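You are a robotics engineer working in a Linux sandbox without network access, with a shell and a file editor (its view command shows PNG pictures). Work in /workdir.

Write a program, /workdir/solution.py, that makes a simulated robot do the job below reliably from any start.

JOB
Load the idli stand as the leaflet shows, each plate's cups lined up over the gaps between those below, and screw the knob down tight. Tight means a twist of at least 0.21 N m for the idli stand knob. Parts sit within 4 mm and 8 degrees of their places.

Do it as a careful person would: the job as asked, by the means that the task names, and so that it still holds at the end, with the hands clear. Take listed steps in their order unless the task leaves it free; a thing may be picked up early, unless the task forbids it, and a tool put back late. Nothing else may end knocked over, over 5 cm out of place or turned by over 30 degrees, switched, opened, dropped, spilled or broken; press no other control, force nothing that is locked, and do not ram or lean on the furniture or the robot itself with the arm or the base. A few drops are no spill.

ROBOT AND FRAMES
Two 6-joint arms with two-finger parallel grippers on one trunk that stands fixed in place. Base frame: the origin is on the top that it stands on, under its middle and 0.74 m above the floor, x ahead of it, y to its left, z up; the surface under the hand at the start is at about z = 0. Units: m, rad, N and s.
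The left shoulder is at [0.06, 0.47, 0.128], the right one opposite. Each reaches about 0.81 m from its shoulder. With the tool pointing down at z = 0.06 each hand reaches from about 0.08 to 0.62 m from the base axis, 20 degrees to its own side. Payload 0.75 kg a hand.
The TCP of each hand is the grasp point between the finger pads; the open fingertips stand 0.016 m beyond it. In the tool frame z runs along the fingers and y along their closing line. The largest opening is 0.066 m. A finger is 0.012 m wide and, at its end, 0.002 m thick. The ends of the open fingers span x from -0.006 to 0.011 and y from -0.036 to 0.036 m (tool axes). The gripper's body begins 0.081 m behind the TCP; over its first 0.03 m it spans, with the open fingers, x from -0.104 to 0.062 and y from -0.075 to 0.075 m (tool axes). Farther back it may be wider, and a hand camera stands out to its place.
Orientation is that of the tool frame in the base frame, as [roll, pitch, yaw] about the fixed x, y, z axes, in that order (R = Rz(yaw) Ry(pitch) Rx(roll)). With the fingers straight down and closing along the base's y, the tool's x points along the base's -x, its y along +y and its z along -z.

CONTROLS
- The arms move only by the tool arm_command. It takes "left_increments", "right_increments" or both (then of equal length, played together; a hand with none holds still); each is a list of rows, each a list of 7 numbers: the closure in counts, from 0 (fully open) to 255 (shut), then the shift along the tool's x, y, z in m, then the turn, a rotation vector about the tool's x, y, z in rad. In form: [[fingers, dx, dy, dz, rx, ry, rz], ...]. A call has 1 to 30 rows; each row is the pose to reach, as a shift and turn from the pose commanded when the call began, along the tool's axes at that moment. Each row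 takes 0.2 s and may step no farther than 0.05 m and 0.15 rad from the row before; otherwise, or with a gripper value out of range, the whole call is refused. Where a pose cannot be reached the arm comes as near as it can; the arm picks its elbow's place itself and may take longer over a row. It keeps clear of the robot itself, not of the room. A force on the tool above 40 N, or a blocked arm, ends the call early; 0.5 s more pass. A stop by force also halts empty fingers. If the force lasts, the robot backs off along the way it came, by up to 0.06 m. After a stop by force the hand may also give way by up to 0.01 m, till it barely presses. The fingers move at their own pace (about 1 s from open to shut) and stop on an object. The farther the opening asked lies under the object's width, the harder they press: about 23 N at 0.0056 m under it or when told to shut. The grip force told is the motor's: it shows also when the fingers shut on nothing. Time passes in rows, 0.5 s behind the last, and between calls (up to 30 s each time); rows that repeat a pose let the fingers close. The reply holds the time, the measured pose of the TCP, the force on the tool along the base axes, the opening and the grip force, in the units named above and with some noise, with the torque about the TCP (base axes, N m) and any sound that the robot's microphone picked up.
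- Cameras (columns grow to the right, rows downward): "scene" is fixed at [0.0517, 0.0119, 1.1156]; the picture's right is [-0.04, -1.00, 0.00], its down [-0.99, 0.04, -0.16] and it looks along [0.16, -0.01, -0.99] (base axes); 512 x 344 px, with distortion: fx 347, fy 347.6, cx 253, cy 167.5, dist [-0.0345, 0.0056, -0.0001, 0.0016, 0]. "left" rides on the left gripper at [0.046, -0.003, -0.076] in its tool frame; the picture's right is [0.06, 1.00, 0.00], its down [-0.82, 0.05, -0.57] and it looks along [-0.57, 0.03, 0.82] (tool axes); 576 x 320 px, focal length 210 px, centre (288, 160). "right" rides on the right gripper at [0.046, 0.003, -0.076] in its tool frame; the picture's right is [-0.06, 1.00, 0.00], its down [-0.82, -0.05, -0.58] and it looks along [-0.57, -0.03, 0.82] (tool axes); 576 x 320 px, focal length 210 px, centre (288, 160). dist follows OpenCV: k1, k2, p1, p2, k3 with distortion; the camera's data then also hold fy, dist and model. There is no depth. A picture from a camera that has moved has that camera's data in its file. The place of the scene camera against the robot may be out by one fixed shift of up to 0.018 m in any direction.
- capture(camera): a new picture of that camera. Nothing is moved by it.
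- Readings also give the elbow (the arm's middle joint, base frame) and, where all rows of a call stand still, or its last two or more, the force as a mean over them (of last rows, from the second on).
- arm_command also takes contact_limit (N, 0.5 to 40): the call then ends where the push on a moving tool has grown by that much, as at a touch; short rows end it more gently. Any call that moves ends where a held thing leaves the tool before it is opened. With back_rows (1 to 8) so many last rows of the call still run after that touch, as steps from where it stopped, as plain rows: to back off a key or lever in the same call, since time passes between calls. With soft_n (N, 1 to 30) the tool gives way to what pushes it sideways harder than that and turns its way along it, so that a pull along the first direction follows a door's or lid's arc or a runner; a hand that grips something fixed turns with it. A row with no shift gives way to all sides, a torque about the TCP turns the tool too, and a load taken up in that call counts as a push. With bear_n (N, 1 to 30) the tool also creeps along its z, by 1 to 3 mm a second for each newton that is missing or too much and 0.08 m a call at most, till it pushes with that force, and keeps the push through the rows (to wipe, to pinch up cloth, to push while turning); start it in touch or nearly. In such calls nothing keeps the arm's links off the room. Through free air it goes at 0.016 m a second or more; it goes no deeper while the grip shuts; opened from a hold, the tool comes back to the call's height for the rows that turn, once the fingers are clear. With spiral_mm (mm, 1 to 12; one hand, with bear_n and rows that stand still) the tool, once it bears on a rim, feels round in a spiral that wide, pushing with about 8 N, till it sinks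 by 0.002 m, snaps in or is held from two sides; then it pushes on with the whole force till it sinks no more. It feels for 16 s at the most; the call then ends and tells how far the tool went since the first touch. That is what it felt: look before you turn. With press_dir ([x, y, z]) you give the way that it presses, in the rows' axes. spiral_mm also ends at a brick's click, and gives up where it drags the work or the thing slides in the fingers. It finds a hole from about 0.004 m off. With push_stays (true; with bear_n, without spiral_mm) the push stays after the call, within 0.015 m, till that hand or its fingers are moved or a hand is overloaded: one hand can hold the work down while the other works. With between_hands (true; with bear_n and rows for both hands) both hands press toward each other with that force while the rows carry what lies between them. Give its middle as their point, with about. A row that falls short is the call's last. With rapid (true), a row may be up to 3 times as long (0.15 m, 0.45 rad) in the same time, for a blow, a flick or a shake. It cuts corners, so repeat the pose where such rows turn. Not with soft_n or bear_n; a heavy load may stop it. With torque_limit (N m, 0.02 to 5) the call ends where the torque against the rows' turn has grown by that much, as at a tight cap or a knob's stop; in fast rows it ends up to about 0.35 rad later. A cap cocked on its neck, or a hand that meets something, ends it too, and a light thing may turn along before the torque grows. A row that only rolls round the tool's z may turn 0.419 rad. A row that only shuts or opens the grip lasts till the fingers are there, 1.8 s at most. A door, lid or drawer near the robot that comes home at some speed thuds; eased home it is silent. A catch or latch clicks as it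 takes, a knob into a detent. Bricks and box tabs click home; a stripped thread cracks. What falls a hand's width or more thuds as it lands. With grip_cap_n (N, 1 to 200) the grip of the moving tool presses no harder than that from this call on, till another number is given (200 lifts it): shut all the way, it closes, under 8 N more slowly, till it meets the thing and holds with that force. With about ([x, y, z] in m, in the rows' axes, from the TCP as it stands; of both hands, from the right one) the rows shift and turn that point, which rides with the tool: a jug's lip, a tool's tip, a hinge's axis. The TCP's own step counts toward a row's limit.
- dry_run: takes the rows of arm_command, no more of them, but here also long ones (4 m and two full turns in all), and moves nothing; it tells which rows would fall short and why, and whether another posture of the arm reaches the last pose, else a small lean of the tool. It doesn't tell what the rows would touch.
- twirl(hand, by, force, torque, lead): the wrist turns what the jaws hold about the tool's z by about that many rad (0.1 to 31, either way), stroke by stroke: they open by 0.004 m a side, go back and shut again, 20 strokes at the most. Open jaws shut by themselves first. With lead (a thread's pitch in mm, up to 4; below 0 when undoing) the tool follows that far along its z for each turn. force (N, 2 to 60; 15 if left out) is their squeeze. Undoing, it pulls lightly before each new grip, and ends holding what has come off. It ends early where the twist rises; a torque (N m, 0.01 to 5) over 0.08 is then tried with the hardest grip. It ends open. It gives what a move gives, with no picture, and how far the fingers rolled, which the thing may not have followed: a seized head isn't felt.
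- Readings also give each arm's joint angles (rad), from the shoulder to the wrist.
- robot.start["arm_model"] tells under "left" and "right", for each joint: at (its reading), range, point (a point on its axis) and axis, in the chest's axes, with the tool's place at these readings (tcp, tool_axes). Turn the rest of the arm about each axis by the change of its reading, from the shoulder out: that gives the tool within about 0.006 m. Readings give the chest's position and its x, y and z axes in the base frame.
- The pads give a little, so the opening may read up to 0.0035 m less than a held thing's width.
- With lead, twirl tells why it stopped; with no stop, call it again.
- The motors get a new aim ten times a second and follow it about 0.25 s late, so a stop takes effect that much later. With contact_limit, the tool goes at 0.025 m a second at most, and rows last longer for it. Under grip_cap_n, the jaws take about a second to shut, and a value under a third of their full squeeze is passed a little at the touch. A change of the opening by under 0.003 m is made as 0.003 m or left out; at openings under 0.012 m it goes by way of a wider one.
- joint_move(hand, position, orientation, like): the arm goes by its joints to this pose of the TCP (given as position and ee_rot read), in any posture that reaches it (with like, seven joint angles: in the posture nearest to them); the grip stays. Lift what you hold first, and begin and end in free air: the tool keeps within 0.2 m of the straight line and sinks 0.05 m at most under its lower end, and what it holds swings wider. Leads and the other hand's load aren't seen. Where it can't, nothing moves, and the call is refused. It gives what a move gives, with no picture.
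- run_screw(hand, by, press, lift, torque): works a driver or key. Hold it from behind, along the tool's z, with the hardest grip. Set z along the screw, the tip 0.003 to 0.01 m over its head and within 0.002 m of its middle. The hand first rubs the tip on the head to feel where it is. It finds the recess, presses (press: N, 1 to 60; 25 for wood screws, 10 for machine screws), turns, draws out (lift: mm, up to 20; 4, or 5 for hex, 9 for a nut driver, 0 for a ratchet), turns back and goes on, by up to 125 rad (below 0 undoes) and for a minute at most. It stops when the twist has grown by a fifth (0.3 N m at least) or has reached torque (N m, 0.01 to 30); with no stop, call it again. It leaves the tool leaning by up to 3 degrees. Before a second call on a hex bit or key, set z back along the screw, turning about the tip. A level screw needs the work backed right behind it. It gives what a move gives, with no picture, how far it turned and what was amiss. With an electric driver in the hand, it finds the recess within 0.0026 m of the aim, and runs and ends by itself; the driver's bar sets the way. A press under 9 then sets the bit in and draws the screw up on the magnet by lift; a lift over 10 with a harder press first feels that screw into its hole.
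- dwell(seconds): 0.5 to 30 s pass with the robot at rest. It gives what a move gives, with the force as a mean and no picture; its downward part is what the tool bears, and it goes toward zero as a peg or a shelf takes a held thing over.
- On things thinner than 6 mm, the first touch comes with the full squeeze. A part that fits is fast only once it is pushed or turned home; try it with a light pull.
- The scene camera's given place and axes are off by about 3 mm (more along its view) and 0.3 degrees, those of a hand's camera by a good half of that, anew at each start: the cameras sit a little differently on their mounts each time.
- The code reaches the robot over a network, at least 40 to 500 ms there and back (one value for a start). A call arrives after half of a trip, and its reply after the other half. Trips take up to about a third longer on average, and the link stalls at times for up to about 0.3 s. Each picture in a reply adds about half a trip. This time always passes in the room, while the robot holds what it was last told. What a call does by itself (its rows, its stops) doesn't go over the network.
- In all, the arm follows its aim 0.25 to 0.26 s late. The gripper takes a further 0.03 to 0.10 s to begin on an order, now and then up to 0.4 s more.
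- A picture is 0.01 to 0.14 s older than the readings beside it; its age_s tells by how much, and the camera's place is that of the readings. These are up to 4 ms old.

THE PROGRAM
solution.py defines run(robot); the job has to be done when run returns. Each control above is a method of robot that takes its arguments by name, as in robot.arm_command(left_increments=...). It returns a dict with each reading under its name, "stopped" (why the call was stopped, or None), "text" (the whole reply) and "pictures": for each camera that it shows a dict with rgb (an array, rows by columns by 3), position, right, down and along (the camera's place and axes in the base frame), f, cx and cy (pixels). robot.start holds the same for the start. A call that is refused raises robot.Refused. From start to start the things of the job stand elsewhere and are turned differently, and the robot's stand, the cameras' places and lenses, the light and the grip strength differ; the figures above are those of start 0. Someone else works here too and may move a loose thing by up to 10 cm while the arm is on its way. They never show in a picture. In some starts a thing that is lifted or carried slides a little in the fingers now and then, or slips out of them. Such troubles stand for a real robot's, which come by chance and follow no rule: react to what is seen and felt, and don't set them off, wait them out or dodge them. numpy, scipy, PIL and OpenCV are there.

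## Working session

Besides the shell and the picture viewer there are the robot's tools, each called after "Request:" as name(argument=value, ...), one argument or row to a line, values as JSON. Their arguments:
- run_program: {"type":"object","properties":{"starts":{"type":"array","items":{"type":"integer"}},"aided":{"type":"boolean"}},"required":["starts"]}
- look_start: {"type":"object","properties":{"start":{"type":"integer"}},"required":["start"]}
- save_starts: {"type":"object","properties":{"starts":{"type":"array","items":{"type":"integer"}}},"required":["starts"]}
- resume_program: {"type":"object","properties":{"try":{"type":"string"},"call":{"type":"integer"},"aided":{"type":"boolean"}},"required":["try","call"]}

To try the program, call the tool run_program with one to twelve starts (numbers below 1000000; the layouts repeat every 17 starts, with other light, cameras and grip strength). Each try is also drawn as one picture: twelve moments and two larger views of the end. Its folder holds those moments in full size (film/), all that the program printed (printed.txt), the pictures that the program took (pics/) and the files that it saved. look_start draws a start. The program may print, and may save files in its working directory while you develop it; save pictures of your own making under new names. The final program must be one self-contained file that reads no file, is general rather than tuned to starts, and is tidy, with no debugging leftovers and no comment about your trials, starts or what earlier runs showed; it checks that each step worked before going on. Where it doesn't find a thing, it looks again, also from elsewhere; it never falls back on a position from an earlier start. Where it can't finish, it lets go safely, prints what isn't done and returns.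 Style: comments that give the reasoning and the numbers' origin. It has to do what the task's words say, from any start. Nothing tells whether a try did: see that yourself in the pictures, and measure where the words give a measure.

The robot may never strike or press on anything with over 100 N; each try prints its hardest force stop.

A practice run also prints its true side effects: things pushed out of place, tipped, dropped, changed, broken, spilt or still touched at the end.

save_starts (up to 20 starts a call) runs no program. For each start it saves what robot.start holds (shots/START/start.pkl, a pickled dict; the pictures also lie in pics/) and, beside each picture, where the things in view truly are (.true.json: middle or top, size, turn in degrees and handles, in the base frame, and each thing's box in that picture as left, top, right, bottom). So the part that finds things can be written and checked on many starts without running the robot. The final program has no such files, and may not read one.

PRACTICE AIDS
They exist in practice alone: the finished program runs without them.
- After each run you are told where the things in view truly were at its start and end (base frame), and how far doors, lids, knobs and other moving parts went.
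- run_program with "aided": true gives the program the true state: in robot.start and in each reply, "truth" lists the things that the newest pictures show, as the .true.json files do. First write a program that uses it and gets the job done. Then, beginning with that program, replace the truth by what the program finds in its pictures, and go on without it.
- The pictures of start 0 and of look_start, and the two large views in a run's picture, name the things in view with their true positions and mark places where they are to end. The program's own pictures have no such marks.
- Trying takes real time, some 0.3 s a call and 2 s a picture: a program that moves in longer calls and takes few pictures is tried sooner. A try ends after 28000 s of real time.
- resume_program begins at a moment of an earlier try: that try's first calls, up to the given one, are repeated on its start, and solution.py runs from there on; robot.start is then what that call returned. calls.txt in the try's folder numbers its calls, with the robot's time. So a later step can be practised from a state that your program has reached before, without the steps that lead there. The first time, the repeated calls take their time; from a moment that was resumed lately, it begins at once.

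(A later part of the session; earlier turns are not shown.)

```bash
cd /workdir; sed -n 262,336p src/g_job.py; cat src/0_doc.py
```

```text
        room.margin = margin
        # The pads go on either side of a toppled part, or on its two ends if it lies level.
        headings = yaw_of(foot) + ALL_ROUND[::6 if thing.tilt == QUARTER else 12] if 0 < thing.tilt < np.pi else None
        leans = [LEAN, 0.0] + [FAR_LEAN, BACK_LEAN] * (thing.kind != "plate")
        ways = [self.best_way(thing, foot, room, [lean], headings, [arm]) for arm, lean in product(self.arms, leans)]
        ways.sort(key=lambda way: -way.merit * (1.0 if way.lean == LEAN else 0.6))
        return any(way.merit > least and self.relocate(thing, level, way, thing.tilt, least) for way in ways)

    def stand_up(self, thing, level):
        """Rights a toppled part, or else brings it to where that can be done. Tells whether there was a way."""
        way, yaw = self.way_to_right(thing, self.world.foot(thing), self.room(len(self.stack), [thing]))
        self.world.turn_to(thing, yaw)
        righted = way.merit > 0 and self.relocate(thing, level, way, next_tilt(thing.tilt))
        return righted or self.move_aside(thing, level, 0)

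    def note_hemmed(self, thing):
        """Asks for the stand to be drawn away from a part, if it is near. Tells whether that is yet to be tried."""
        if thing.hemmed or self.world.apart(thing, self.rod) > self.BERTH + RADIUS["plate"] + RADIUS[thing.kind]:
            return False
        thing.hemmed = True
        return True

    def make_room(self, thing, level):
        """For a part that no hand gets at: moves a neighbour or the stand away, or else comes closer than usual."""
        for other, its_level in self.turns():
            gap = self.world.apart(other, self.world.place(thing)) - RADIUS[other.kind] - RADIUS[thing.kind]
            if other is not thing and gap < 0.022 and self.move_aside(other, its_level, 0):
                return
        if not self.note_hemmed(thing) and not self.move_aside(thing, level, 0, margin=0.0):
            raise Mishap(f"the {thing.kind} cannot be reached")

    def examine(self, thing):
        """Looks from close by, and from two sides, how a part lies that may have toppled."""
        world, views, headings, thing.tilt = self.world, [], None, 0.0
        for _ in range(2):
            raised = shifted(world.foot(thing), UP * self.HOVER)
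            way = self.best_way(thing, raised, self.room(len(self.stack)), [LEAN], headings)
            if way.merit > 0:
                self.hover(thing, way)
                views.append(self.look(way.arm)[0])
                way.arm.rise()
            headings = way.heading + np.array([-120, -105, -90, -75, 75, 90, 105, 120]) * DEG
        if not views and self.note_hemmed(thing):
            return
        score, thing.tilt, foot = posture(world, views, thing.kind, world.place(thing))
        world.put(thing, [*foot[:2, 3], 0, yaw_of(foot)], [2 * MM, 2 * MM, 0.1 * MM, 0.07 * (0 < thing.tilt < np.pi)])
        thing.doubtful = False
        if score < -3:     # a half hidden spacer scores 2 or more, the bare table under -10
            world.things.remove(thing)

    def shift_stand(self, spot):
        way = self.best_way(self.stand, frame(self.rod), self.room())
        arm = way.arm
        self.take(self.stand, way)
        arm.step(shifted(arm.tool, UP * 8 * MM))
        self.lower(arm, upright(spot, yaw_of(arm.part)))
        self.stand_moved(arm.part[:3, 3] - self.rod)
        self.let_go(arm, self.stand)
        self.inspect(arm, self.marker)

    def inspect(self, arm, thing):
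        """From a hand that is over the stand: looks, backs off and looks again. The thing must show."""
        seen = self.look(arm)[1]
        arm.rise()
        arm.move(drawn_back(arm.tool, 0.08))
        if thing not in seen + self.look(arm)[1]:
            raise Mishap(f"the {thing.kind} is not seen on the stand")

    def sink(self, arm, poses, slack=1.5 * MM):
        """Goes down through the poses, unless it stalls more than `slack` over one. Tells whether it got there."""
        for pose in poses:
            left = [np.inf] * 3
            while left[-1] > slack:
                if left[-1] > left[-3] - 0.5 * MM:     # two steps have gained nothing
                    return False
"""Loads the idli stand: four times a spacer and a plate, then the collar, then the knob, screwed tight.

Each plate is turned an eighth of a turn from the one below, which puts its four cups over the gaps.

The bores leave the rod well under a millimetre of play, while the hands' read poses are millimetres and
degrees off. So every move rests on the hand cameras:

- `World` fits the parts' outlines to each picture, and so learns both where they are and how the arms err.
- `Arm` moves a hand to a true pose, making up for those errors and for the joints' friction.
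- `Scene` finds the things, and notices when one is no longer where it was.
- `Job` picks the next step from what is known, does it and checks it. After a `Mishap` (a slip, a drop, a
  thing moved by someone else) it empties the hands, looks for everything again and goes on from there.

Poses are 4 x 4 matrices in the base frame; units are m, rad and N.
"""
```

```bash
cd /workdir; cat dev/x16.py; ls runs/065_start321 runs/065_start317; cat runs/065_start321/printed.txt | tail -30; cat runs/065_start317/printed.txt | tail -30
```

```text
# probe: loses a part right over the rod; makes the knob slide or miss
def _hash(job):
    st=job.arms[0].robot.start; return np.random.default_rng(int(abs(sum(st['left_position'])+sum(st['right_position']))*1e4+abs(st['left_ee_rot'][1])*1e5))
_cil=Job.check_in_line
def _check(job,arm):
    _cil(job,arm); level=_hash(job).integers(10)
    if len(job.stack)==level and not arm.held.mounted and not ST.get('dropped'):
        ST['dropped']=True; print('DROP level',level); L('DROP',level)
        arm.fingers(GRIP_WIDTH[arm.held.kind]+0.012); raise Mishap('dropped by the probe')
Job.check_in_line=_check
_tk=Job.try_knob
def _try(job,arm,at):
    if ST.get('tried'): return _tk(job,arm,at)
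    ST['tried']=True; rng=_hash(job); rng.integers(10); mode=rng.integers(3); print('KNOB mode',mode); L('KNOB mode',mode)
    if mode==0:
        job.PRESS=16.0
        try: return _tk(job,arm,at)
        finally: del job.PRESS
    off=unit(rng.uniform(0,6.3))*(3.5,6)[mode-1]*MM; bottom=HEIGHT['stand']-COUNTERBORE
    arm.move(at(bottom+16*MM)); arm.settle(shifted(at(bottom+9*MM),off)); arm.step(shifted(at(bottom+4*MM),off))
    return _tk(job,arm,lambda h: shifted(at(h),off))
Job.try_knob=_try
runs/065_start317:
calls.txt
film
film.png
ov
pics
printed.txt
rec.pkl
solution.py
state_0076_recover.pkl
state_0079_advance.pkl
state_0231_recover.pkl
state_0234_advance.pkl
state_0530_recover.pkl
state_0533_advance.pkl
state_0654_advance.pkl
state_0695_screw.pkl
state_0707_recover.pkl
state_0710_advance.pkl
state_0742_advance.pkl
state_0799_advance.pkl
state_0799_recover.pkl
state_0801_advance.pkl
state_0857_advance.pkl
state_0857_recover.pkl
state_0859_advance.pkl
state_0915_advance.pkl
state_0915_recover.pkl
state_0917_advance.pkl
state_0974_advance.pkl
state_0974_recover.pkl
state_0976_advance.pkl
state_1033_advance.pkl
state_1033_recover.pkl
state_1035_advance.pkl
state_1092_advance.pkl
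state_1092_recover.pkl
state_1094_advance.pkl
state_1150_advance.pkl
state_1150_recover.pkl
state_1152_advance.pkl
state_1209_advance.pkl
state_1209_recover.pkl
state_1211_advance.pkl
state_1268_advance.pkl
state_1268_recover.pkl
state_1270_advance.pkl
state_1327_recover.pkl
trace.txt

runs/065_start321:
calls.txt
film
film.png
ov
pics
printed.txt
rec.pkl
solution.py
state_0300_recover.pkl
state_0303_advance.pkl
state_0515_recover.pkl
state_0518_advance.pkl
state_0593_advance.pkl
state_0644_screw.pkl
state_0650_recover.pkl
state_0653_advance.pkl
state_0724_screw.pkl
state_0921_recover.pkl
trace.txt
DROP level 3
Trying again: dropped by the probe.
Trying again: the right arm stopped: stopped in row 3 (right hand): the held thing left the tool; the commanded pose is now the measured one.
KNOB mode 1
Trying again: the plate is not where it was seen.
The stand is loaded and the knob is tight.
calls 924 t 1441.4 level 10 tight True
Trying again: the right arm stopped: stopped in row 5 (right hand): the held thing left the tool; the commanded pose is now the measured one.
Trying again: the plate is not where it was seen.
DROP level 6
Trying again: dropped by the probe.
KNOB mode 1
Trying again: the knob is not where it was seen.
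Trying again: no knob was found.
Trying again: no knob was found.
Trying again: no knob was found.
Trying again: no knob was found.
Trying again: no knob was found.
Trying again: no knob was found.
Trying again: no knob was found.
Trying again: no knob was found.
Trying again: no knob was found.
Not done: 1 knob not on the stand; the knob is not screwed tight.
calls 1330 t 3166.8 level 9 tight False
```

```bash
cd /workdir; cat src/f_scene.py; cat src/c_arm.py
```

```text
# ------------------------------------------------------------- what is where
class Scene:
    """Finds the things with the hand cameras and keeps track of them."""

    # Where a hand looks from: x, y toward its own side, z, heading toward its own side, lean (m, degrees).
    # The second round is for what the first has not shown.
    ROUNDS = ([(0.20, 0.42, 0.30, -20, 0), (0.31, 0.42, 0.28, 0, -15), (0.30, 0.20, 0.28, -20, -14),
               (0.20, 0.20, 0.30, -50, 0), (0.15, 0.20, 0.28, -90, -15), (0.25, 0.25, 0.26, -45, 15)],
              [(0.28, 0.52, 0.25, 20, -20), (0.36, 0.30, 0.25, -10, -20), (0.38, 0.14, 0.25, -70, -5),
               (0.24, 0.14, 0.25, -135, -10), (0.12, 0.14, 0.25, -40, -10), (0.14, 0.28, 0.25, -140, -20),
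               (0.28, 0.30, 0.25, -170, -10)])
    REST = (0.22, 0.37, 0.27, -75, 5)     # out of the other hand's way, with the stand in view

    def __init__(self, robot):
        self.world = World({side: Chain(robot.start, side) for side in ("left", "right")})
        self.arms = [Arm(robot, side, self.world) for side in self.world.chains]
        self.parked = []
        self.stand = None
        self.stack = []          # the parts on the rod, from below
        self.leaflet = None      # distance from the leaflet, on the chart's grid
        self.surveyed = False
        self.astray = set()      # kinds of which a part has left the table and may have fallen since

    def loose(self, kind=None):
        """The parts on the table: upright ones first, and of those the nearest to the stand."""
        taken = [self.stand] + self.stack + [arm.held for arm in self.arms]
        things = [thing for thing in self.world.things if thing not in taken and kind in (None, thing.kind)]
        return sorted(things, key=lambda thing: thing.tilt + self.world.apart(thing, self.rod) if self.stand else 0)

    def plates(self):
        return [thing for thing in self.stack if thing.kind == "plate"]

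    @property
    def rod(self):
        return self.world.place(self.stand) * [1, 1, 0]

    @property
    def marker(self):
        """What shows best where the stand is: its top plate, or else its own disc."""
        return ([self.stand] + self.plates())[-1]

    def showing(self):
        """The stand and what no plate covers on it."""
        if not self.stand or any(arm.held is self.stand for arm in self.arms):
            return []
        return [self.stand] + self.stack[self.stack.index(self.marker) if self.plates() else 0:]

    def room(self, level=None, without=()):
        loose = [thing for thing in self.loose() if thing not in without]
        return Room(self.world, self.leaflet, loose, None if level is None else self.stand, level)

    def view(self, arm):
        view = arm.look()
        from_world = inverse(self.world.camera(view))
        view.blinds += [(from_world @ self.world.pose(thing) @ frame(UP * SHEET), RADIUS[thing.kind] + 3 * MM)
                        for thing in self.stack if thing.kind in ("plate", "knob")]
        return view

    def look(self, arm):
        """Takes a picture and learns from it. Returns it and the things that it confirms."""
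        view = self.view(arm)
        known = [thing for thing in self.loose() if not thing.doubtful]
        seen, missed = self.world.observe(view, known + self.showing())
        for thing in seen + missed:
            thing.misses = 0 if thing in seen else thing.misses + 1
        return view, seen

    def shows(self, arm, *things):
        """Whether any of the things is seen at its place. A second picture is taken if the grain spoils the first."""
        return any(set(things) & set(self.look(arm)[1]) for _ in range(2))

    def confirm(self, arm, *things):
        if not self.shows(arm, *things):
            raise Mishap(f"the {things[0].kind} is not where it was seen")

    def watch_stand(self, arm):
        """Has the resting hand make sure that the stand has stayed, before `arm` comes down without seeing it."""
        other, = (other for other in self.arms if other is not arm)
        other.reply = arm.reply     # a resting arm creeps by millimetres; every reply has the readings of both
        view = self.view(other)
        hand = inverse(self.world.camera(view)) @ arm.tool @ frame(-UP * 0.07)
        view.blinds.append((frame(hand[:3, 3]), 0.11))
        trial = copy.copy(self.world)     # from that far off it can tell a move, but not refine the place
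        trial.cov = trial.cov.copy()
        trial.loosen([self.marker], [4 * MM, 4 * MM, 0, 0.05])
        _, missed = trial.observe(view, [self.marker], farthest=0.8)
        if missed or trial.apart(self.marker, self.world.place(self.marker)) > 6 * MM:
            raise Mishap("the stand is not where it was seen")

    def go_to_outlook(self, arm, outlook):
        x, y, z, heading, lean = outlook
        sign = np.sign(arm.chain.shoulder[1])
        arm.opening = Arm.FULL_OPENING
        arm.move(frame([x, sign * y, z], attitude(sign * heading * DEG, lean * DEG)), polar=True)

    def hand_over(self, arm=None):
        """Gives the table to this arm: any other goes to its rest."""
        for other in self.arms:
            if other is not arm and other not in self.parked:
                other.rise()
                self.go_to_outlook(other, self.REST)
        self.parked = [other for other in self.arms if other is not arm]

    def lacking(self):
        return [kind for kind in RADIUS if len(self.world.all(kind)) < max(ORDER.count(kind), 1)]

    def survey(self):
        """Forgets the loose parts and finds them afresh."""
        world, views, sightings, first = self.world, [], 0, self.leaflet is None
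        world.things = [thing for thing in world.things if thing not in self.loose()]
        # What falls on the top plate can turn it on the rod, and what leans on it tips it by up to 8 degrees.
        world.loosen(self.plates()[-1:], [0, 0, MM, 0.1, 0.07, 0.07])
        self.hand_over()
        for outlooks in self.ROUNDS:
            for arm in self.arms:
                self.hand_over(arm)
                for outlook in outlooks:
                    self.go_to_outlook(arm, outlook)
                    view, seen = self.look(arm)
                    views.append(view)
                    sightings += self.marker in seen
                    if first:
                        self.find("plate", views[-1:])     # at once: they calibrate the arm for the pictures to come
            if self.stand and (sightings < 3 or self.marker.misses > 1):
                self.find_stand_again(views)
            if not first and "plate" in self.lacking():
                self.find_fallen_plates(views)
            for kind in ("plate", "stand", "knob", "collar", "spacer"):
                self.find(kind, views)
            if not self.lacking():
                break
        self.find("spacer", views, lying=True)
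        if not self.stand:
            raise Mishap("the stand was not found")
        if first:
            self.leaflet = leaflet_distance(world, views)
        self.surveyed = True

    def find(self, kind, views, lying=False):
        world = self.world
        if kind not in self.lacking():
            return
        score, yaw = likeness(world, views, "lying " * lying + kind, 0.0)
        for thing in world.things:
            score[Chart.within(world.place(thing), 0.8 * (RADIUS[thing.kind] + RADIUS[kind]))] = 0
        while kind in self.lacking() and score.max() > LIKELY:
            cell = score.argmax()
            spread = [0.02, 0.02, 0.1 * MM, 0.08] if kind == "plate" else [3 * MM, 3 * MM, 0.1 * MM, 0.0]
            thing = world.add(kind, [*Chart.place(cell), yaw.flat[cell]], spread)
            # From up here a toppled knob looks like an upright one, and a lying spacer like a faint upright one.
            thing.doubtful = lying or kind in self.astray and (kind == "knob" or kind == "spacer" and score.max() < 0.5)
            score[Chart.within(Chart.place(cell), 1.6 * RADIUS[kind])] = 0
            if not thing.doubtful and not sum(len(world.observe(view, [thing])[0]) for view in views):
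                world.things.remove(thing)
            elif kind == "stand":
                self.stand = thing

    def find_fallen_plates(self, views):
        """Finds the plates, of which one may lean. Its cups then form only a rough square, elsewhere in each view."""
        world, height, sightings = self.world, 15 * MM, []     # between level and leaning on the stand
        for view in views:
            score, yaw = likeness(world, [view], "plate", height)
            while score.max() > 0.7 * LIKELY:
                cell = score.argmax()
                sightings.append((score.max(), view, Chart.place(cell) + UP * (height + SHEET), yaw.flat[cell]))
                score[Chart.within(Chart.place(cell), CUP_RING)] = 0
        for _, view, spot, yaw in sorted(sightings, key=lambda sighting: -sighting[0]):
            # Two cups of a known plate make half a square, up to 66 mm from its middle.
            ray = spot - world.camera(view)[:3, 3]
            known = [world.place(plate) + UP * SHEET - spot for plate in world.all("plate")]
            if "plate" in self.lacking() and all(np.linalg.norm(way - ray * way[2] / ray[2]) > 0.075 for way in known):
                pose = slant(world, view, spot, yaw)
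                plate = world.add("plate", [*pose[:3, 3], *angles_of(pose)], np.repeat([3 * MM, 0.05], 3))
                others = [other for other in views if other is not view]
                if sum(len(world.observe(each, [plate])[0]) for each in [view] + others) < 2:
                    world.things.remove(plate)

    def find_stand_again(self, views):
        world, marker = self.world, self.marker
        score, yaw = likeness(world, views, marker.kind, world.place(marker)[2])
        score[~Chart.within(self.rod, 0.13)] = 0     # nobody moves it by more than 10 cm
        cell = score.argmax()
        if score.max() < LIKELY:
            raise Mishap("the stand was not found again")
        shift, turned = Chart.place(cell) - self.rod, yaw.flat[cell] - world.yaw(marker)
        if np.linalg.norm(shift) < 6 * MM:     # the stand has stayed, so the top plate has turned on its own
            world.turn_to(marker, yaw.flat[cell])
            turned = 0.0
        self.stand_moved(shift, turned)
        for view in views:
            view.blinds = []
            world.observe(view, [marker])

    def stand_moved(self, shift, turned=0.0):
        for thing in [self.stand] + self.stack:
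            self.world.mean[thing.index:thing.index + 4] += [*shift[:2], 0, turned]
        self.world.loosen([self.stand] + self.stack, [3 * MM, 3 * MM, 0, 0.2 if turned else 0.05])


# ----------------------------------------------------------------- the arms
class Mishap(Exception):
    """A step did not work out. The job takes a fresh look and goes on from what it finds."""


class Arm:
    """Moves one hand to true poses. Commands and readings are in the motors' terms; the world translates."""

    FULL_OPENING = 0.066
    # How far a command must lead each joint, going up and going down in angle, before
    # friction lets it follow (rad). Gravity makes the two unequal. The values are on
    # the low side, so as not to overshoot; every small step corrects them.
    LEAD = {1: np.array([1, -3, -1, 3, 2, 3]) * 1e-3, -1: np.array([-1.5, -34, -12, -4, -7, -4]) * 1e-3}
    SLACK = np.array([0.8, 2.5, 4, 6, 6, 6]) * 1e-3          # a joint is not reversed for less: it jitters as much
    MORE_LEAD = np.array([5, 28, 14, 14, 10, 12]) * 1e-3     # the most that friction adds to that in any posture
    STOPS = np.array([3.0, 1.39, 2.88, 3.0, 2.17, 3.0])      # just short of the joints' ends, which would end a call
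    EASY_SPAN = 0.585                                        # shoulder to wrist with the elbow bent by half a radian
    STIFFNESS = {1: 160, 2: 350}                             # of shoulder and elbow, N m a radian

    def __init__(self, robot, side, world):
        self.robot, self.side, self.world, self.chain = robot, side, world, world.chains[side]
        self.reply = robot.start
        self.opening = self.FULL_OPENING
        self.lead, self.way = dict(self.LEAD), np.ones(6)
        self.held = None     # the thing in the fingers
        self.grip = None     # and its pose in the camera's frame
        self.aim = self.read
        self.regain()

    @property
    def read(self):
        return read_pose(self.reply, self.side)

    @property
    def width(self):
        return self.reply[self.side + "_width"]

    @property
    def push(self):
        """The upward force on the tool, with the joints' friction in it."""
        return self.reply[self.side + "_contact_force"][2]

    @property
    def twist(self):
        """The torque against a clockwise turn of an upright hand, with the wrist's own friction in it."""
        return -self.read[:3, 2] @ self.reply[self.side + "_ft_torque"]

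    @property
    def rolled(self):
        """The last joint's commanded angle."""
        return self.chain.joints(self.aim)[5]

    @property
    def load(self):
        return float(bool(self.held) and self.held.kind in ("plate", "stand"))

    @property
    def tool(self):
        return self.world.true(self.side, self.read, self.load)[0]

    @property
    def camera(self):
        return self.world.true(self.side, self.read, self.load)[1]

    @property
    def part(self):
        """The true pose of the held thing."""
        return self.camera @ self.grip

    def holding(self, part):
        """The tool pose that gives the held thing this pose."""
        return part @ inverse(self.part) @ self.tool

    def to_read(self, tool):
        """The reading at which the tool truly has this pose."""
        read = tool
        for _ in range(4):
            read = read @ inverse(self.world.true(self.side, read, self.load)[0]) @ tool
        return read

    def regain(self):
        """Rows count from the commanded pose, which is unknown after a stop. An absolute move sets it anew."""
        self.aim = self.read
        try:
            self.reply = self.robot.joint_move(hand=self.side, position=self.reply[self.side + "_position"],
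                                               orientation=self.reply[self.side + "_ee_rot"],
                                               like=self.reply[self.side + "_joint angles"])
        except self.robot.Refused:
            pass     # then the reading is the best guess, good to about a centimetre

    def play(self, poses):
        counts = int(round(255 * (1 - self.opening / self.FULL_OPENING)))
        for first in range(0, len(poses), 30):
            steps = [inverse(self.aim) @ pose for pose in poses[first:first + 30]]
            rows = [[counts, *map(float, step[:3, 3]), *map(float, turn_vector(step[:3, :3]))] for step in steps]
            try:
                self.reply = self.robot.arm_command(**{self.side + "_increments": rows})
            except self.robot.Refused as refusal:
                raise Mishap(f"the {self.side} arm refused a move: {refusal}") from refusal
            self.aim = squared_up(self.aim @ steps[-1])
            # Friction leaves the tool up to 3 cm off its command; more means that it has fallen short.
            short = "out of reach" in self.reply["text"] or np.linalg.norm((self.read - self.aim)[:3, 3]) > 0.05
            if self.reply["stopped"] or short:
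                reason = self.reply["stopped"] or "it fell short"
                self.regain()
                raise Mishap(f"the {self.side} arm stopped: {reason}")

    def fingers(self, opening):
        self.opening = opening
        self.play([self.aim] * 3)

    def roll(self, angle, pace=0.21):
        """Turns the last joint alone, by `pace` a row."""
        # In calls of under half a turn, beyond which a rotation vector would be ambiguous.
        calls = int(abs(angle) / 2.6) + 1
        count = int(abs(angle) / calls / pace) + 1
        for _ in range(calls):
            rows = [self.aim @ spin(2, angle * share) for share in np.arange(1, count + 1) / count / calls]
            self.play(rows + rows[-1:] * 2)

    def press(self, newtons):
        """Adds this much downward push. Done joint by joint, since a lower pose would also push sideways."""
        angles = self.chain.joints(self.aim)
        links = self.chain.links(angles)
        for j, stiffness in self.STIFFNESS.items():
            angles[j] += newtons * np.linalg.norm((links[6] - links[j])[:2, 3]) / stiffness
        self.play(self.path(self.aim, self.chain.links(angles)[6]))

    def fits(self, thing):
        """Whether the shut fingers span the part's width, or its length if it lies. The pads give by up to 3.5 mm."""
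        sizes = [GRIP_WIDTH[thing.kind]] + [HEIGHT[thing.kind]] * (thing.tilt == QUARTER)
        return any(-5.5 * MM < self.width - size < 4 * MM for size in sizes)

    def path(self, start, goal, polar=False):
        """Rows from one pose to another: straight, or swung round the shoulder so as to keep clear of it."""
        hub, ends = frame(self.chain.shoulder), []
        for pose in (start, goal):
            bearing = polar * np.arctan2(*(pose - hub)[1::-1, 3])
            local = spin(2, -bearing) @ inverse(hub) @ pose
            # The heading is taken the way round that passes the arm's own direction, not the wrist's stop.
            heading = polar * heading_of(local)
            ends.append((bearing, heading, local[:3, 3], turn(-UP * heading) @ local[:3, :3]))
        (bearing, heading, first, axes), (last_bearing, last_heading, last, last_axes) = ends
        swing, veer, tip = last_bearing - bearing, last_heading - heading, turn_vector(last_axes @ axes.T)
        length = np.hypot(np.linalg.norm(last - first), swing * max(first[0], last[0]))
        # Rows may be 0.05 m and 0.15 rad long, of which the friction's lead takes up to a third.
        # The ends are eased, which makes the middle rows 1.57 times the mean.
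        count = int(1.57 * max(length / 0.028, np.hypot(np.linalg.norm(tip), swing + veer) / 0.1)) + 1
        rows = [hub @ spin(2, bearing + share * swing)
                @ frame(first + share * (last - first), turn(UP * (heading + share * veer)) @ turn(share * tip) @ axes)
                for share in (1 - np.cos(np.pi * np.arange(1, count + 1) / count)) / 2]
        # A hand that turns on its way can take the wrist farther out than at either end.
        span = max(self.EASY_SPAN, *(np.linalg.norm(self.chain.to_wrist(pose)) for pose in (start, goal)))
        return [self.chain.drawn_in(row, span) for row in rows] if polar else rows

    def follow(self, poses):
        """Goes through read poses, each joint commanded past its goal by the lag that friction gives it."""
        at, rows = self.chain.joints(self.read), [self.aim]
        for pose in poses:
            want = self.chain.joints(pose)
            self.way = np.where(wrap(want - at) * self.way < -self.SLACK, -self.way, self.way)
            at = np.where(wrap(want - at) * self.way > 0, want, at)
            angles = want + np.where(self.way > 0, self.lead[1], self.lead[-1])
            row = self.chain.links(np.clip(angles, -self.STOPS, self.STOPS))[6]
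            step = inverse(rows[-1]) @ row
            fits = np.linalg.norm(step[:3, 3]) < 0.048 and np.linalg.norm(turn_vector(step[:3, :3])) < 0.145
            rows += [row] if fits else self.path(rows[-1], row)
        self.play(rows[1:] + rows[-1:] * 2)     # two rows at rest let the arm catch up

    def move(self, *tools, polar=False):
        """Goes through true tool poses in free air, to within some millimetres."""
        poses = [self.read]
        for tool in tools:
            poses += self.path(poses[-1], self.to_read(tool), polar)
        self.lead = dict(self.LEAD)
        self.follow(poses[1:])

    def rise(self):
        if aloft(self.tool)[2, 3] > self.tool[2, 3] + 0.01:
            self.move(aloft(self.tool))

    def step(self, tool):
        """A short move that also learns the friction here, and so ends within about a millimetre."""
        goal = self.to_read(tool)
        want = self.chain.joints(goal)
        need = wrap(want - self.chain.joints(self.read))
        self.follow(self.path(self.read, goal))
        left = wrap(want - self.chain.joints(self.read))
        for sign, usual in self.LEAD.items():
            # Half of what is left over is learnt, the rest being jitter. The bound keeps the lead
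            # from winding up against something that blocks the tool.
            lead = self.lead[sign] + 0.5 * left * (self.way == sign) * (need * sign > 0)
            self.lead[sign] = usual + np.clip(lead - usual, -self.MORE_LEAD, self.MORE_LEAD)

    def settle(self, tool, across=0.8 * MM, along=1.2 * MM, tries=8):
        """Steps until the tool is this near its goal sideways and in height. Returns how far off and above it is."""
        for _ in range(tries):
            self.step(tool)
            miss = (self.tool - tool)[:3, 3]
            if np.hypot(*miss[:2]) < across and abs(miss[2]) < along:
                break
        return np.hypot(*miss[:2]), miss[2]

    def look(self):
        view = View(self.robot.capture(camera=self.side)["pictures"][self.side], self)
        if self.held:
            kind = self.held.kind
            view.blinds.append((self.grip @ frame(UP * SHEET), RADIUS[kind] + 3 * MM) if kind == "plate" else
                               (frame(carry(self.grip, UP * HEIGHT[kind] / 2)), RADIUS[kind] + 6 * MM))
        return view
```

```bash
cd /workdir; grep -n "KNOB" runs/065_start321/trace.txt; awk '/KNOB mode/{f=1} f{print; c++} c>110{exit}' runs/065_start321/trace.txt | cut -c1-260
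```

```text
736:[623 1026] KNOB mode 1
[623 1026] KNOB mode 1
[624 1027]  move r [298.29 -27.8  194.56] miss [ 0.26  0.68 -6.19] q [ 1.1   0.76  0.69 -0.08  1.7   0.16] <knob [0.302, -0.029] z0.165 y17.0 t1>
[625 1028]   step r z 187.6 miss [ 1.05  0.82 -2.58] [-0.23  0.09 -0.22] F [13.  24.   7.4] w 31.2 <knob [0.3, -0.027] z0.162 y17.0 t1>
[626 1030]   step r z 187.6 miss [ 0.65  0.91 -2.38] [-0.24  0.1  -0.21] F [ 7.1 12.7  0.2] w 31.2 <knob [0.3, -0.026] z0.162 y17.0 t1>
[627 1031]   step r z 187.6 miss [-1.17  1.13 -2.49] [-0.07  0.4  -0.11] F [11.9 24.9  6.4] w 31.2 <knob [0.298, -0.026] z0.162 y17.0 t1>
[628 1032]   step r z 187.6 miss [-1.09  0.52 -1.83] [ 0.09  0.14 -0.14] F [11.4 24.5  6.3] w 31.2 <knob [0.298, -0.027] z0.162 y17.0 t1>
[629 1033]   step r z 187.6 miss [-1.06  0.08  2.48] [ 0.18  0.07 -0.09] F [-2.1 -3.3 -8.8] w 31.2 <knob [0.298, -0.027] z0.167 y17.0 t1>
[630 1034]   step r z 187.6 miss [ 0.55  0.42 -2.06] [-0.33  0.24 -0.08] F [ -6.8 -12.2  -3. ] w 31.2 <knob [0.299, -0.027] z0.162 y17.0 t1>
[631 1035]   step r z 187.6 miss [ 0.94  0.61 -1.9 ] [-0.08 -0.09 -0.07] F [ 8.6 15.8  0.5] w 31.2 <knob [0.3, -0.027] z0.162 y17.0 t1>
[632 1037]   step r z 187.6 miss [ 0.54  0.6  -1.6 ] [-0.08 -0.09 -0.06] F [ 7.1 12.1 -0.2] w 31.2 <knob [0.3, -0.027] z0.163 y17.0 t1>
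[633 1038]   step r z 182.6 miss [0.28 0.12 2.4 ] [ 0.54 -0.41 -0.11] F [13.1 23.8  7.6] w 31.2 <knob [0.299, -0.027] z0.161 y17.0 t2>
[634 1039]   step r z 175.6 miss [0.58 1.33 8.53] [ 1.06 -0.58 -0.17] F [ 6.3 12.1 19.2] w 31.2 <knob [0.3, -0.026] z0.16 y18.0 t4>
[635 1040]   step r z 175.6 miss [0.57 1.34 8.35] [ 1.26 -0.6  -0.19] F [ 6.3 12.5 20.2] w 31.2 <knob [0.3, -0.026] z0.16 y18.0 t5>
[636 1042]   step r z 175.6 miss [0.37 1.05 6.95] [ 1.04 -0.42 -0.18] F [ 2.5  5.  16.4] w 29.2 <knob [0.3, -0.025] z0.158 y30.0 t12>
[637 1043]   step r z 175.6 miss [-0.76  0.46  5.4 ] [ 0.58 -0.36 -0.11] F [ 0.1  0.4 15.8] w 29.2 <knob [0.299, -0.026] z0.16 y30.0 t5>
[638 1044]   step r z 175.6 miss [-1.07  0.27  4.73] [ 0.51 -0.17 -0.05] F [ 2.   4.9 19.4] w 29.2 <knob [0.298, -0.026] z0.16 y30.0 t4>
[639 1045]   step r z 175.6 miss [-1.17  0.19  4.36] [ 0.49 -0.01 -0.04] F [ 1.8  7.1 21.8] w 29.2 <knob [0.298, -0.026] z0.16 y30.0 t4>
[640 1046]   step r z 175.6 miss [-1.7   0.32 -0.17] [0.2  0.08 0.04] F [ 0.6  6.9 20.8] w 28.0 <knob [0.298, -0.026] z0.157 y30.0 t11>
[640 1046]  before press 7.0 above -3.2 <knob [0.298, -0.026] z0.157 y30.0 t11>
[641 1047]  press 7.0 above -13.7 <knob [0.301, -0.03] z0.156 y30.0 t0>
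[642 1049]  roll 0.80 None [298.  -28.9 164.6] [ 1.5 -1.3 21.8] T 0.1 w 0.026 q5 0.955 aim 0.964 st [0.301, -0.03] y-96 | pl 0.016 y179 | pl 0.048 y-45 t1 | pl 0.079 y-100 t1 | pl 0.109 y-164 t2 | co 0.139 y-37 t4 | kn 0.156 y-16
[642 1049]  before press -7.0 above -14.0 <knob [0.301, -0.03] z0.156 y-16.0 t0>
[643 1050]  press -7.0 above -14.0 <knob [0.301, -0.03] z0.156 y-16.0 t0>
[644 1050]  look r dtool [0.   0.   0.01] seen kn*100 missed pl*5
[644 1050] SCREW
[645 1051]  press 7.0  
[646 1052]  roll 0.40 None [298.  -29.  164.4] [-1.7 -4.8 18.9] T 0.1 w 0.026 q5 1.351 aim 1.364 st [0.301, -0.03] y-96 | pl 0.016 y179 | pl 0.048 y-47 t1 | pl 0.079 y-117 t1 | pl 0.108 y177 t3 | co 0.139 y-60 t5 | kn 0.156 y-38
[647 1053]  press -7.0  
[648 1054]  fingers r 0.050 w 50.0 f 0.0
[649 1054]  look r dtool [ 0. -0. -0.] seen kn*100 missed pl*10
[650 1054]  look r dtool [ 0. -0. -0.] seen kn*100 missed pl*10
[650 1054] MISHAP the plate is not where it was seen
[650 1054] RECOVER
[650 1054] STATE plate* [297.8 -28.3  49.2] 46.3 | plate* [297.8 -28.8  17. ] 0.3 | spacer* [297.7 -28.5  44. ] 75.2 | spacer* [297.7 -28.4  11.7] 15.4 | stand [297.9 -28.4   0.1] 0.3 | plate* [298.1 -28.6  81.6] 1.2 | plate* [297.8 -28.8 113.5] 46.9 | spacer*
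[650 1054] TRUTH stand [0.301, -0.03] 0.0 y84.0 t0 | spacer [0.301, -0.03] 0.044 y58.0 t0 | plate [0.301, -0.03] 0.049 y43.0 t0 | plate [0.301, -0.031] 0.017 y88.0 t0 | spacer [0.301, -0.03] 0.012 y30.0 t0 | plate [0.301, -0.03] 0.081 y62.0 t0 | spacer [0.301,
[651 1056]  fingers l 0.066 w 66.0 f 0.0
[652 1057]  fingers r 0.064 w 64.0 f 0.0
[653 1059]  move r [297.29 -27.69 210.  ] miss [-0.55  0.16 -1.01] q [ 1.1   0.82  0.53 -0.07  1.85  1.36] 
[653 1059] SURVEY 10
[654 1065]  move r [ 220. -370.  270.] miss [-1.78 -0.39  3.97] q [ 0.53 -0.4   1.76 -0.01  1.7  -0.8 ] 
[655 1070]  move l [200. 420. 300.] miss [-2.71  1.35  2.49] q [-0.34 -0.47  1.7   0.    1.87  0.04] 
[656 1070]  look l dtool [0. 0. 0.] seen  missed 
[657 1072]  move l [310. 420. 280.] miss [ 0.49 -0.61 -0.08] q [-0.17  0.03  1.41 -0.05  1.93 -0.14] 
[658 1072]  look l dtool [0. 0. 0.] seen  missed 
[659 1076]  move l [300. 200. 280.] miss [ 0.52 -0.03 -0.3 ] q [-0.78  0.37  0.99 -0.12  1.97 -0.43] 
[660 1076]  look l dtool [0. 0. 0.] seen  missed 
[661 1080]  move l [200. 200. 300.] miss [1.09 0.33 0.29] q [-1.08  0.03  1.31 -0.    1.76 -0.17] 
[662 1080]  look l dtool [-0.  0. -0.] seen kn*100 missed pl*27
[663 1083]  move l [150. 200. 280.] miss [1.07 0.17 0.09] q [-1.28  0.11  1.32  0.07  1.93  0.34] 
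[664 1083]  look l dtool [ 0.    0.01 -0.01] seen kn*89 missed pl*28
[665 1087]  move l [250. 250. 260.] miss [-1.03  0.63  2.05] q [-0.86 -0.2   1.68  0.01  1.37 -0.04] 
[666 1087]  look l dtool [0. 0. 0.] seen  missed pl*33
[667 1090]  move l [220. 370. 270.] miss [-1.61  1.02  2.63] q [-0.49 -0.41  1.77 -0.07  1.67  0.85] 
[668 1095]  move r [ 200. -420.  300.] miss [-3.02 -1.83  3.83] q [ 0.39 -0.47  1.69 -0.08  1.9   0.02] 
[669 1095]  look r dtool [0. 0. 0.] seen  missed 
[670 1097]  move r [ 310. -420.  280.] miss [-0.49  1.    0.47] q [ 0.2   0.03  1.41 -0.02  1.96  0.19] 
[671 1097]  look r dtool [0. 0. 0.] seen  missed 
[672 1101]  move r [ 300. -200.  280.] miss [-0.26 -0.75  0.02] q [0.81 0.38 0.99 0.04 2.   0.48] 
[673 1101]  look r dtool [0. 0. 0.] seen  missed 
[674 1104]  move r [ 200. -200.  300.] miss [ 0.9  -0.94  2.64] q [ 1.12  0.05  1.3  -0.08  1.79  0.22] 
[675 1104]  look r dtool [0.01 0.01 0.  ] seen kn*100 missed pl*20
[676 1108]  move r [ 150. -200.  280.] miss [0.81 0.59 0.38] q [ 1.32  0.14  1.3  -0.15  1.96 -0.29] 
[677 1108]  look r dtool [0. 0. 0.] seen  missed pl*26
[678 1112]  move r [ 250. -250.  260.] miss [-0.31 -0.91  3.99] q [ 0.9  -0.19  1.68 -0.1   1.39  0.09] 
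[679 1112]  look r dtool [0. 0. 0.] seen  missed pl*35
[679 1112] STATE plate* [296.2 -27.8  49.2] 47.0 | plate* [296.3 -28.2  17. ] 0.9 | spacer* [296.2 -27.9  44. ] 75.9 | spacer* [296.2 -27.8  11.7] 16.0 | stand [296.4 -27.9   0.1] 0.9 | plate* [296.5 -28.1  81.6] 1.8 | plate* [296.3 -28.2 113.9] 86.8 | spacer*
[679 1112] TRUTH stand [0.301, -0.03] 0.0 y84.0 t0 | spacer [0.301, -0.03] 0.044 y58.0 t0 | plate [0.301, -0.03] 0.049 y43.0 t0 | plate [0.301, -0.031] 0.017 y88.0 t0 | spacer [0.301, -0.03] 0.012 y30.0 t0 | plate [0.301, -0.03] 0.081 y62.0 t0 | spacer [0.301,
[679 1112] SURVEY 10
[680 1118]  move r [ 220. -370.  270.] miss [-1.83 -1.22  4.57] q [ 0.53 -0.4   1.76 -0.01  1.7  -0.79] 
[681 1122]  move l [200. 420. 300.] miss [-2.53  1.02  2.51] q [-0.35 -0.47  1.7   0.    1.87  0.04] 
[682 1122]  look l dtool [0. 0. 0.] seen  missed 
[683 1124]  move l [310. 420. 280.] miss [-0.12 -0.57  0.87] q [-0.17  0.03  1.41 -0.05  1.93 -0.14] 
[684 1124]  look l dtool [0. 0. 0.] seen  missed 
[685 1129]  move l [300. 200. 280.] miss [ 0.21  0.11 -0.65] q [-0.79  0.37  1.   -0.11  1.97 -0.44] 
[686 1129]  look l dtool [0. 0. 0.] seen  missed 
[687 1132]  move l [200. 200. 300.] miss [1.58 0.68 0.66] q [-1.08  0.03  1.31 -0.01  1.77 -0.17] 
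[688 1132]  look l dtool [-0.01  0.    0.01] seen pl*88 kn*100 missed 
[689 1135]  move l [150. 200. 280.] miss [0.36 0.62 1.13] q [-1.29  0.11  1.32  0.08  1.93  0.34] 
[690 1135]  look l dtool [-0.01  0.   -0.02] seen pl*84 kn*89 missed 
[691 1140]  move l [250. 250. 260.] miss [-0.75  0.58  2.67] q [-0.86 -0.2   1.68  0.01  1.36 -0.04] 
[692 1140]  look l dtool [0. 0. 0.] seen  missed 
[693 1142]  move l [220. 370. 270.] miss [-1.45  1.37  2.76] q [-0.49 -0.41  1.77 -0.06  1.68  0.85] 
[694 1147]  move r [ 200. -420.  300.] miss [-3.09 -1.25  2.88] q [ 0.4  -0.47  1.69 -0.08  1.9   0.02] 
[695 1147]  look r dtool [0. 0. 0.] seen  missed 
[696 1149]  move r [ 310. -420.  280.] miss [-0.14  0.71  0.71] q [ 0.2   0.03  1.41 -0.02  1.96  0.19] 
[697 1149]  look r dtool [0. 0. 0.] seen  missed 
[698 1153]  move r [ 300. -200.  280.] miss [-0.16 -0.48 -0.12] q [0.81 0.38 0.99 0.04 2.   0.48] 
[699 1153]  look r dtool [0. 0. 0.] seen  missed 
[700 1157]  move r [ 200. -200.  300.] miss [ 1.55 -0.19  2.15] q [ 1.12  0.05  1.3  -0.08  1.79  0.23] 
[701 1157]  look r dtool [-0.02 -0.04  0.04] seen pl*68 kn*95 missed 
[702 1160]  move r [ 150. -200.  280.] miss [1.45 0.3  1.02] q [ 1.32  0.14  1.3  -0.15  1.96 -0.29] 
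[703 1160]  look r dtool [ 0.01 -0.01  0.04] seen pl*78 missed 
[704 1164]  move r [ 250. -250.  260.] miss [-0.38 -1.43  3.94] q [ 0.91 -0.19  1.67 -0.11  1.39  0.1 ] 
[705 1164]  look r dtool [-0.01  0.01 -0.  ] seen pl*86 missed 
[705 1164] STATE plate* [296.5 -27.9  49.2] 47.0 | plate* [296.5 -28.3  17. ] 0.9 | spacer* [296.4 -28.   44. ] 75.9 | spacer* [296.4 -27.9  11.7] 16.0 | stand [296.6 -28.    0.1] 0.9 | plate* [296.8 -28.2  81.6] 1.8 | plate* [296.5 -28.3 113.4] 86.8 | spacer*
[705 1164] TRUTH stand [0.301, -0.03] 0.0 y84.0 t0 | spacer [0.301, -0.03] 0.044 y58.0 t0 | plate [0.301, -0.03] 0.049 y43.0 t0 | plate [0.301, -0.031] 0.017 y88.0 t0 | spacer [0.301, -0.03] 0.012 y30.0 t0 | plate [0.301, -0.03] 0.081 y62.0 t0 | spacer [0.301,
[706 1168]  move r [295.79 -29.91 225.65] miss [ 0.35  0.53 -0.75] q [ 1.11  0.33  1.32 -0.1   0.93  0.04] 
[707 1168]  watch l dtool [0.01 0.03 0.02] seen pl*94(0.8) missed 
[708 1170]  move r [295.79 -29.91 225.65] miss [0.25 1.13 0.29] q [ 1.11  0.33  1.32 -0.1   0.94  0.03] 
[709 1170]  look r dtool [-0.04  0.02  0.02] seen pl*71 kn*96 missed 
[709 1170] TAKE 10 right knob [297.13 -28.42 156.56] heading 61 lean 0 merit 0.76
[710 1173]  move r [297.13 -28.42 224.06] miss [-1.01  0.5  -2.13] q [ 1.1   0.77  0.56 -0.07  1.82  0.02] 
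[711 1173]  watch l dtool [0.01 0.02 0.01] seen pl*95 missed 
[712 1174]  move r [297.13 -28.42 224.06] miss [-0.8   0.5  -2.03] q [ 1.1   0.78  0.56 -0.07  1.82  0.02] 
[713 1174]  look r dtool [-0.05  0.08  0.04] seen pl*49 kn*96 missed 
[714 1176]   step r z 201.1 miss [-0.72  1.3  -5.2 ] [-0.36  0.41  0.23] F [12.7 26.2  7.5] w 46.0 
[715 1177]   step r z 201.1 miss [-0.11  1.48 -3.52] [-0.11  0.14  0.22] F [10.8 19.9  5.1] w 46.0 
[716 1178]   step r z 201.1 miss [-0.11  1.18 -2.82] [-0.06  0.11  0.22] F [ 6.6 12.5 -0.4] w 46.0 
[717 1179]   step r z 191.1 miss [-0.04  0.56 -0.48] [ 0.27 -0.12  0.16] F [12.8 24.7  7.3] w 46.0 
[718 1179]  look r dtool [-0.04  0.04 -0.  ] seen pl*64 kn*95 missed 
[719 1181]   step r z 185.1 miss [-0.3   0.68  0.52] [ 0.23 -0.09  0.16] F [10.9 24.4  6.9] w 46.0 
```

View /workdir/runs/065_start321/film.png

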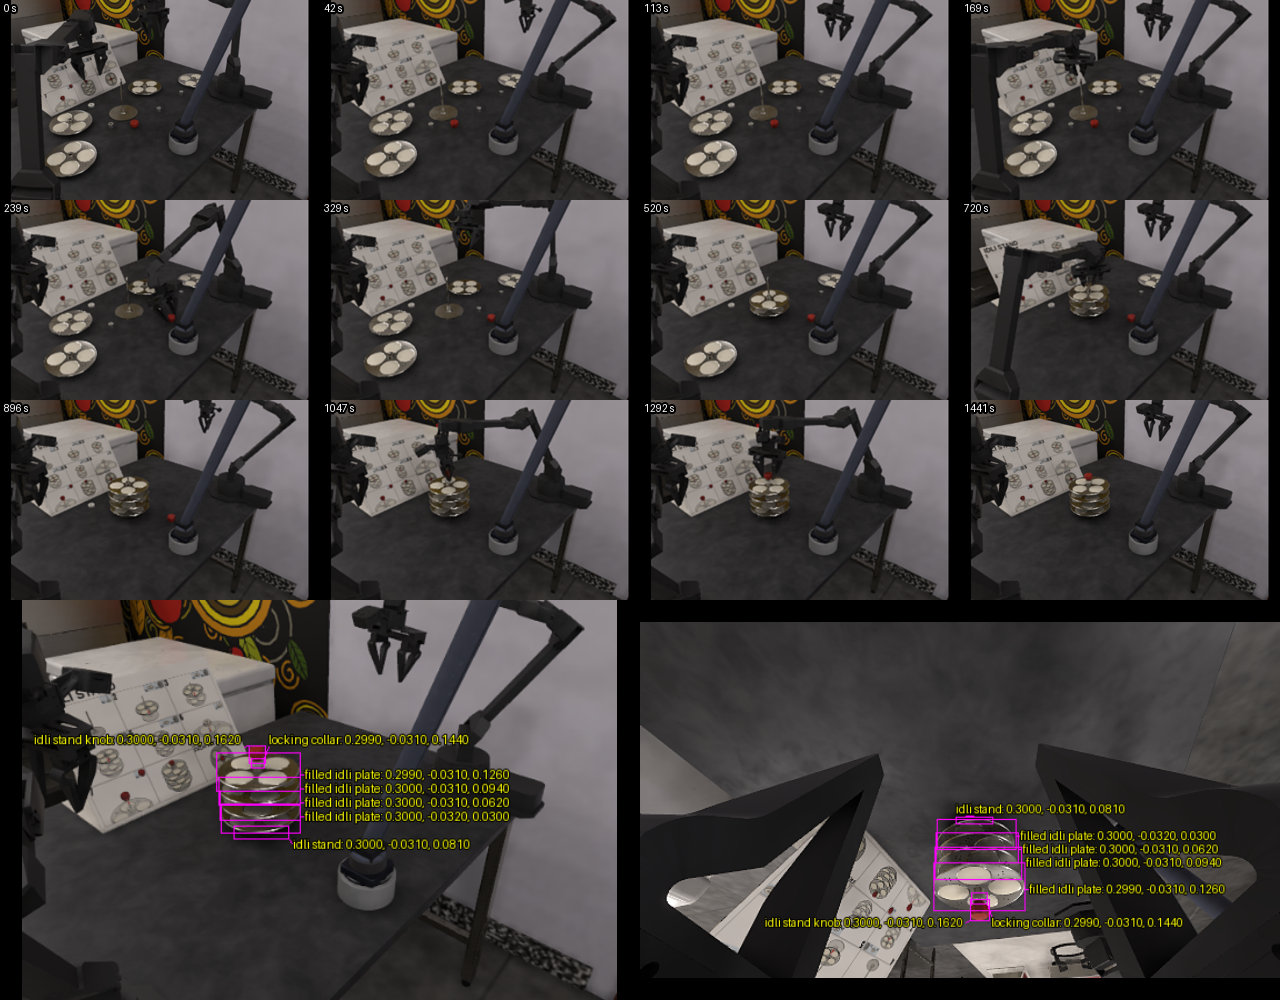

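```bash
cd /workdir; awk '/KNOB mode/{f=1} f{print; c++} c>42{exit}' runs/065_start317/trace.txt | cut -c1-300; grep -n "GRIP_WIDTH =\|COUNTERBORE\|^SEATS\|^HEIGHT\|^RADIUS\|^GRIP_\|^PLAY" -A1 src/a_geom.py | head -50
```

```text
[686 1390] KNOB mode 1
[687 1392]  move r [312.11 -67.42 195.76] miss [-0.25 -0.14  0.09] q [ 1.04  0.62  0.89 -0.06  1.6  -0.04] <knob [0.313, -0.066] z0.173 y148.0 t0>
[688 1393]   step r z 188.8 miss [0.   0.15 0.43] [-0.13  0.09 -0.25] F [ -8.7 -17.2  -5.9] w 31.5 <knob [0.315, -0.062] z0.166 y148.0 t0>
[689 1395]   step r z 183.8 miss [0.24 1.27 0.79] [ 0.37 -0.19 -0.28] F [12.2 19.2  7.6] w 31.5 <knob [0.315, -0.061] z0.162 y148.0 t0>
[690 1396]   step r z 176.8 miss [-0.05  0.78  7.9 ] [ 1.22 -0.8  -0.21] F [ 5.3 10.5  5.4] w 31.5 <knob [0.315, -0.061] z0.162 y148.0 t1>
[691 1398]   step r z 176.8 miss [-0.27  0.39  7.84] [ 1.08 -0.59 -0.19] F [0.4 1.2 9.6] w 31.5 <knob [0.314, -0.062] z0.162 y148.0 t1>
[692 1399]   step r z 176.8 miss [-0.27  0.29  7.75] [ 0.93 -0.5  -0.23] F [-3.4 -5.7  8.7] w 31.5 <knob [0.314, -0.062] z0.162 y148.0 t1>
[692 1399]  before press 7.0 above 4.8 <knob [0.314, -0.062] z0.162 y148.0 t1>
[693 1400]  press 7.0 above 4.4 <knob [0.315, -0.062] z0.162 y148.0 t1>
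[694 1402]  roll 0.80 None [315.9 -65.3 183.7] [ 2.3  0.4 21.5] T 0.03 w 0.0315 q5 0.763 aim 0.763 st [0.314, -0.066] y-88 | pl 0.017 y179 | pl 0.049 y-45 | pl 0.081 y-179 | pl 0.113 y136 | co 0.14 y-142 | kn 0.161 y102 t3
[694 1402]  before press -7.0 above 3.9 <knob [0.317, -0.063] z0.161 y102.0 t3>
[695 1403]  press -7.0 above 3.8 <knob [0.317, -0.063] z0.161 y102.0 t3>
[695 1403] SCREW
[696 1404]  press 7.0  
[697 1406]  roll 0.40 None [317.2 -66.5 183.1] [ 4.   5.2 24.7] T 0.06 w 0.0315 q5 1.161 aim 1.163 st [0.314, -0.066] y-88 | pl 0.017 y179 | pl 0.049 y-45 | pl 0.081 y-179 | pl 0.113 y136 | co 0.14 y-142 | kn 0.16 y80 t5
[698 1408]  roll 0.40 None [317.7 -68.3 182.4] [ -5.  -13.6  13.5] T 0.06 w 0.0315 q5 1.56 aim 1.563 st [0.314, -0.066] y-88 | pl 0.017 y179 | pl 0.049 y-45 | pl 0.081 y-179 | pl 0.113 y136 | co 0.14 y-142 | kn 0.159 y57 t8
[699 1410]  roll 0.40 None [318.  -69.4 181.9] [ -4.  -11.6  18.4] T 0.05 w 0.0315 q5 1.957 aim 1.963 st [0.314, -0.066] y-88 | pl 0.017 y179 | pl 0.049 y-45 | pl 0.081 y-179 | pl 0.113 y136 | co 0.14 y-142 | kn 0.158 y34 t8
[700 1411]  roll 0.40 None [317.5 -69.3 181.4] [ 4.7  3.5 26.4] T 0.03 w 0.0315 q5 2.356 aim 2.363 st [0.314, -0.066] y-88 | pl 0.017 y179 | pl 0.049 y-45 | pl 0.081 y-179 | pl 0.113 y136 | co 0.14 y-142 | kn 0.16 y11 t3
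[701 1412]  press -7.0  
[702 1414]  fingers r 0.050 w 50.5 f 0.1
[703 1414]  look r dtool [ 0.   -0.02  0.06] seen pl*65(0.7) missed kn*0(0.7)
[703 1414] STROKE twist 0.030 knob [312.72 -68.11 156.5 ] yaw -44.0
[705 1420]  roll -4.71 None [312.8 -65.5 171.9] [ -6.6 -12.3  -3.9] T -0.03 w 0.0505 q5 -2.346 aim -2.349 st [0.314, -0.066] y-88 | pl 0.017 y179 | pl 0.049 y-45 | pl 0.081 y-179 | pl 0.113 y136 | co 0.14 y-142
[706 1420]  look r dtool [0.02 0.   0.05] seen pl*64 missed kn*0
[707 1420]  look r dtool [-0.   -0.01  0.02] seen pl*67 missed kn*0
[707 1420] MISHAP the knob is not where it was seen
[707 1420] RECOVER
[707 1420] STATE stand [312.4 -67.7   0.2] 0.2 | spacer* [312.6 -67.9  11.6] 29.9 | plate* [312.4 -67.8  17. ] 88.6 | plate* [312.4 -67.8  48.6] 44.1 | plate* [312.4 -67.5  81.1] 0.4 | spacer* [312.4 -67.8  44.2] 45.1 | spacer* [312.4 -67.6  75.6] 14.7 | spacer* [312.6 -67.8 108. ] 59.6 | plate* [31
[707 1420] TRUTH stand [0.314, -0.066] 0.0 y2.0 t0 | spacer [0.314, -0.066] 0.076 y37.0 t0 | plate [0.314, -0.066] 0.017 y89.0 t0 | spacer [0.314, -0.066] 0.044 y1.0 t0 | plate [0.314, -0.066] 0.049 y45.0 t0 | spacer [0.314, -0.066] 0.012 y44.0 t0 | plate [0.314, -0.065] 0.113 y46.0 t0 | spacer [0.3
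[708 1422]  fingers l 0.066 w 66.0 f 0.1
[709 1424]  fingers r 0.065 w 64.5 f 0.0
[710 1426]  move r [313.52 -65.44 210.  ] miss [-0.14  1.06  0.33] q [ 1.04  0.66  0.78 -0.06  1.7  -2.34] 
[710 1426] SURVEY 10
[712 1435]  move r [ 220. -370.  270.] miss [-2.65 -0.98  4.53] q [ 0.55 -0.4   1.76 -0.    1.69 -0.79] 
[713 1439]  move l [200. 420. 300.] miss [-3.4   0.49  2.98] q [-0.34 -0.48  1.7   0.01  1.92  0.08] 
[714 1439]  look l dtool [0. 0. 0.] seen  missed 
[715 1443]  move l [310. 420. 280.] miss [ 0.07 -1.61 -0.15] q [-0.16  0.03  1.42 -0.05  1.97 -0.1 ] 
[716 1443]  look l dtool [0. 0. 0.] seen  missed 
[717 1448]  move l [300. 200. 280.] miss [ 0.18 -0.91 -0.59] q [-0.77  0.37  1.   -0.11  2.02 -0.39] 
[718 1448]  look l dtool [0. 0. 0.] seen  missed 
[719 1452]  move l [200. 200. 300.] miss [ 1.3  -0.41  1.55] q [-1.07  0.03  1.31 -0.    1.81 -0.12] 
[720 1452]  look l dtool [-0.  0.  0.] seen pl*88 missed kn*0
[721 1456]  move l [150. 200. 280.] miss [ 1.01 -1.3  -0.18] q [-1.27  0.11  1.31  0.08  1.97  0.39] 
17:HEIGHT = {"spacer": 17 * MM, "collar": 9 * MM, "plate": 27 * MM, "knob": 26 * MM, "stand": 162 * MM}
18:RADIUS = {"spacer": 9.4 * MM, "collar": 13.9 * MM, "plate": 83 * MM, "knob": 16.4 * MM, "stand": 60.3 * MM}
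19-HUB_RADIUS = 10 * MM
--
25:COUNTERBORE = 5.5 * MM    # the knob slips this far over the rod before its thread begins
26-# The parts that can topple when they fall: their profiles (radius, height), the height of their thickest part's middle,
```

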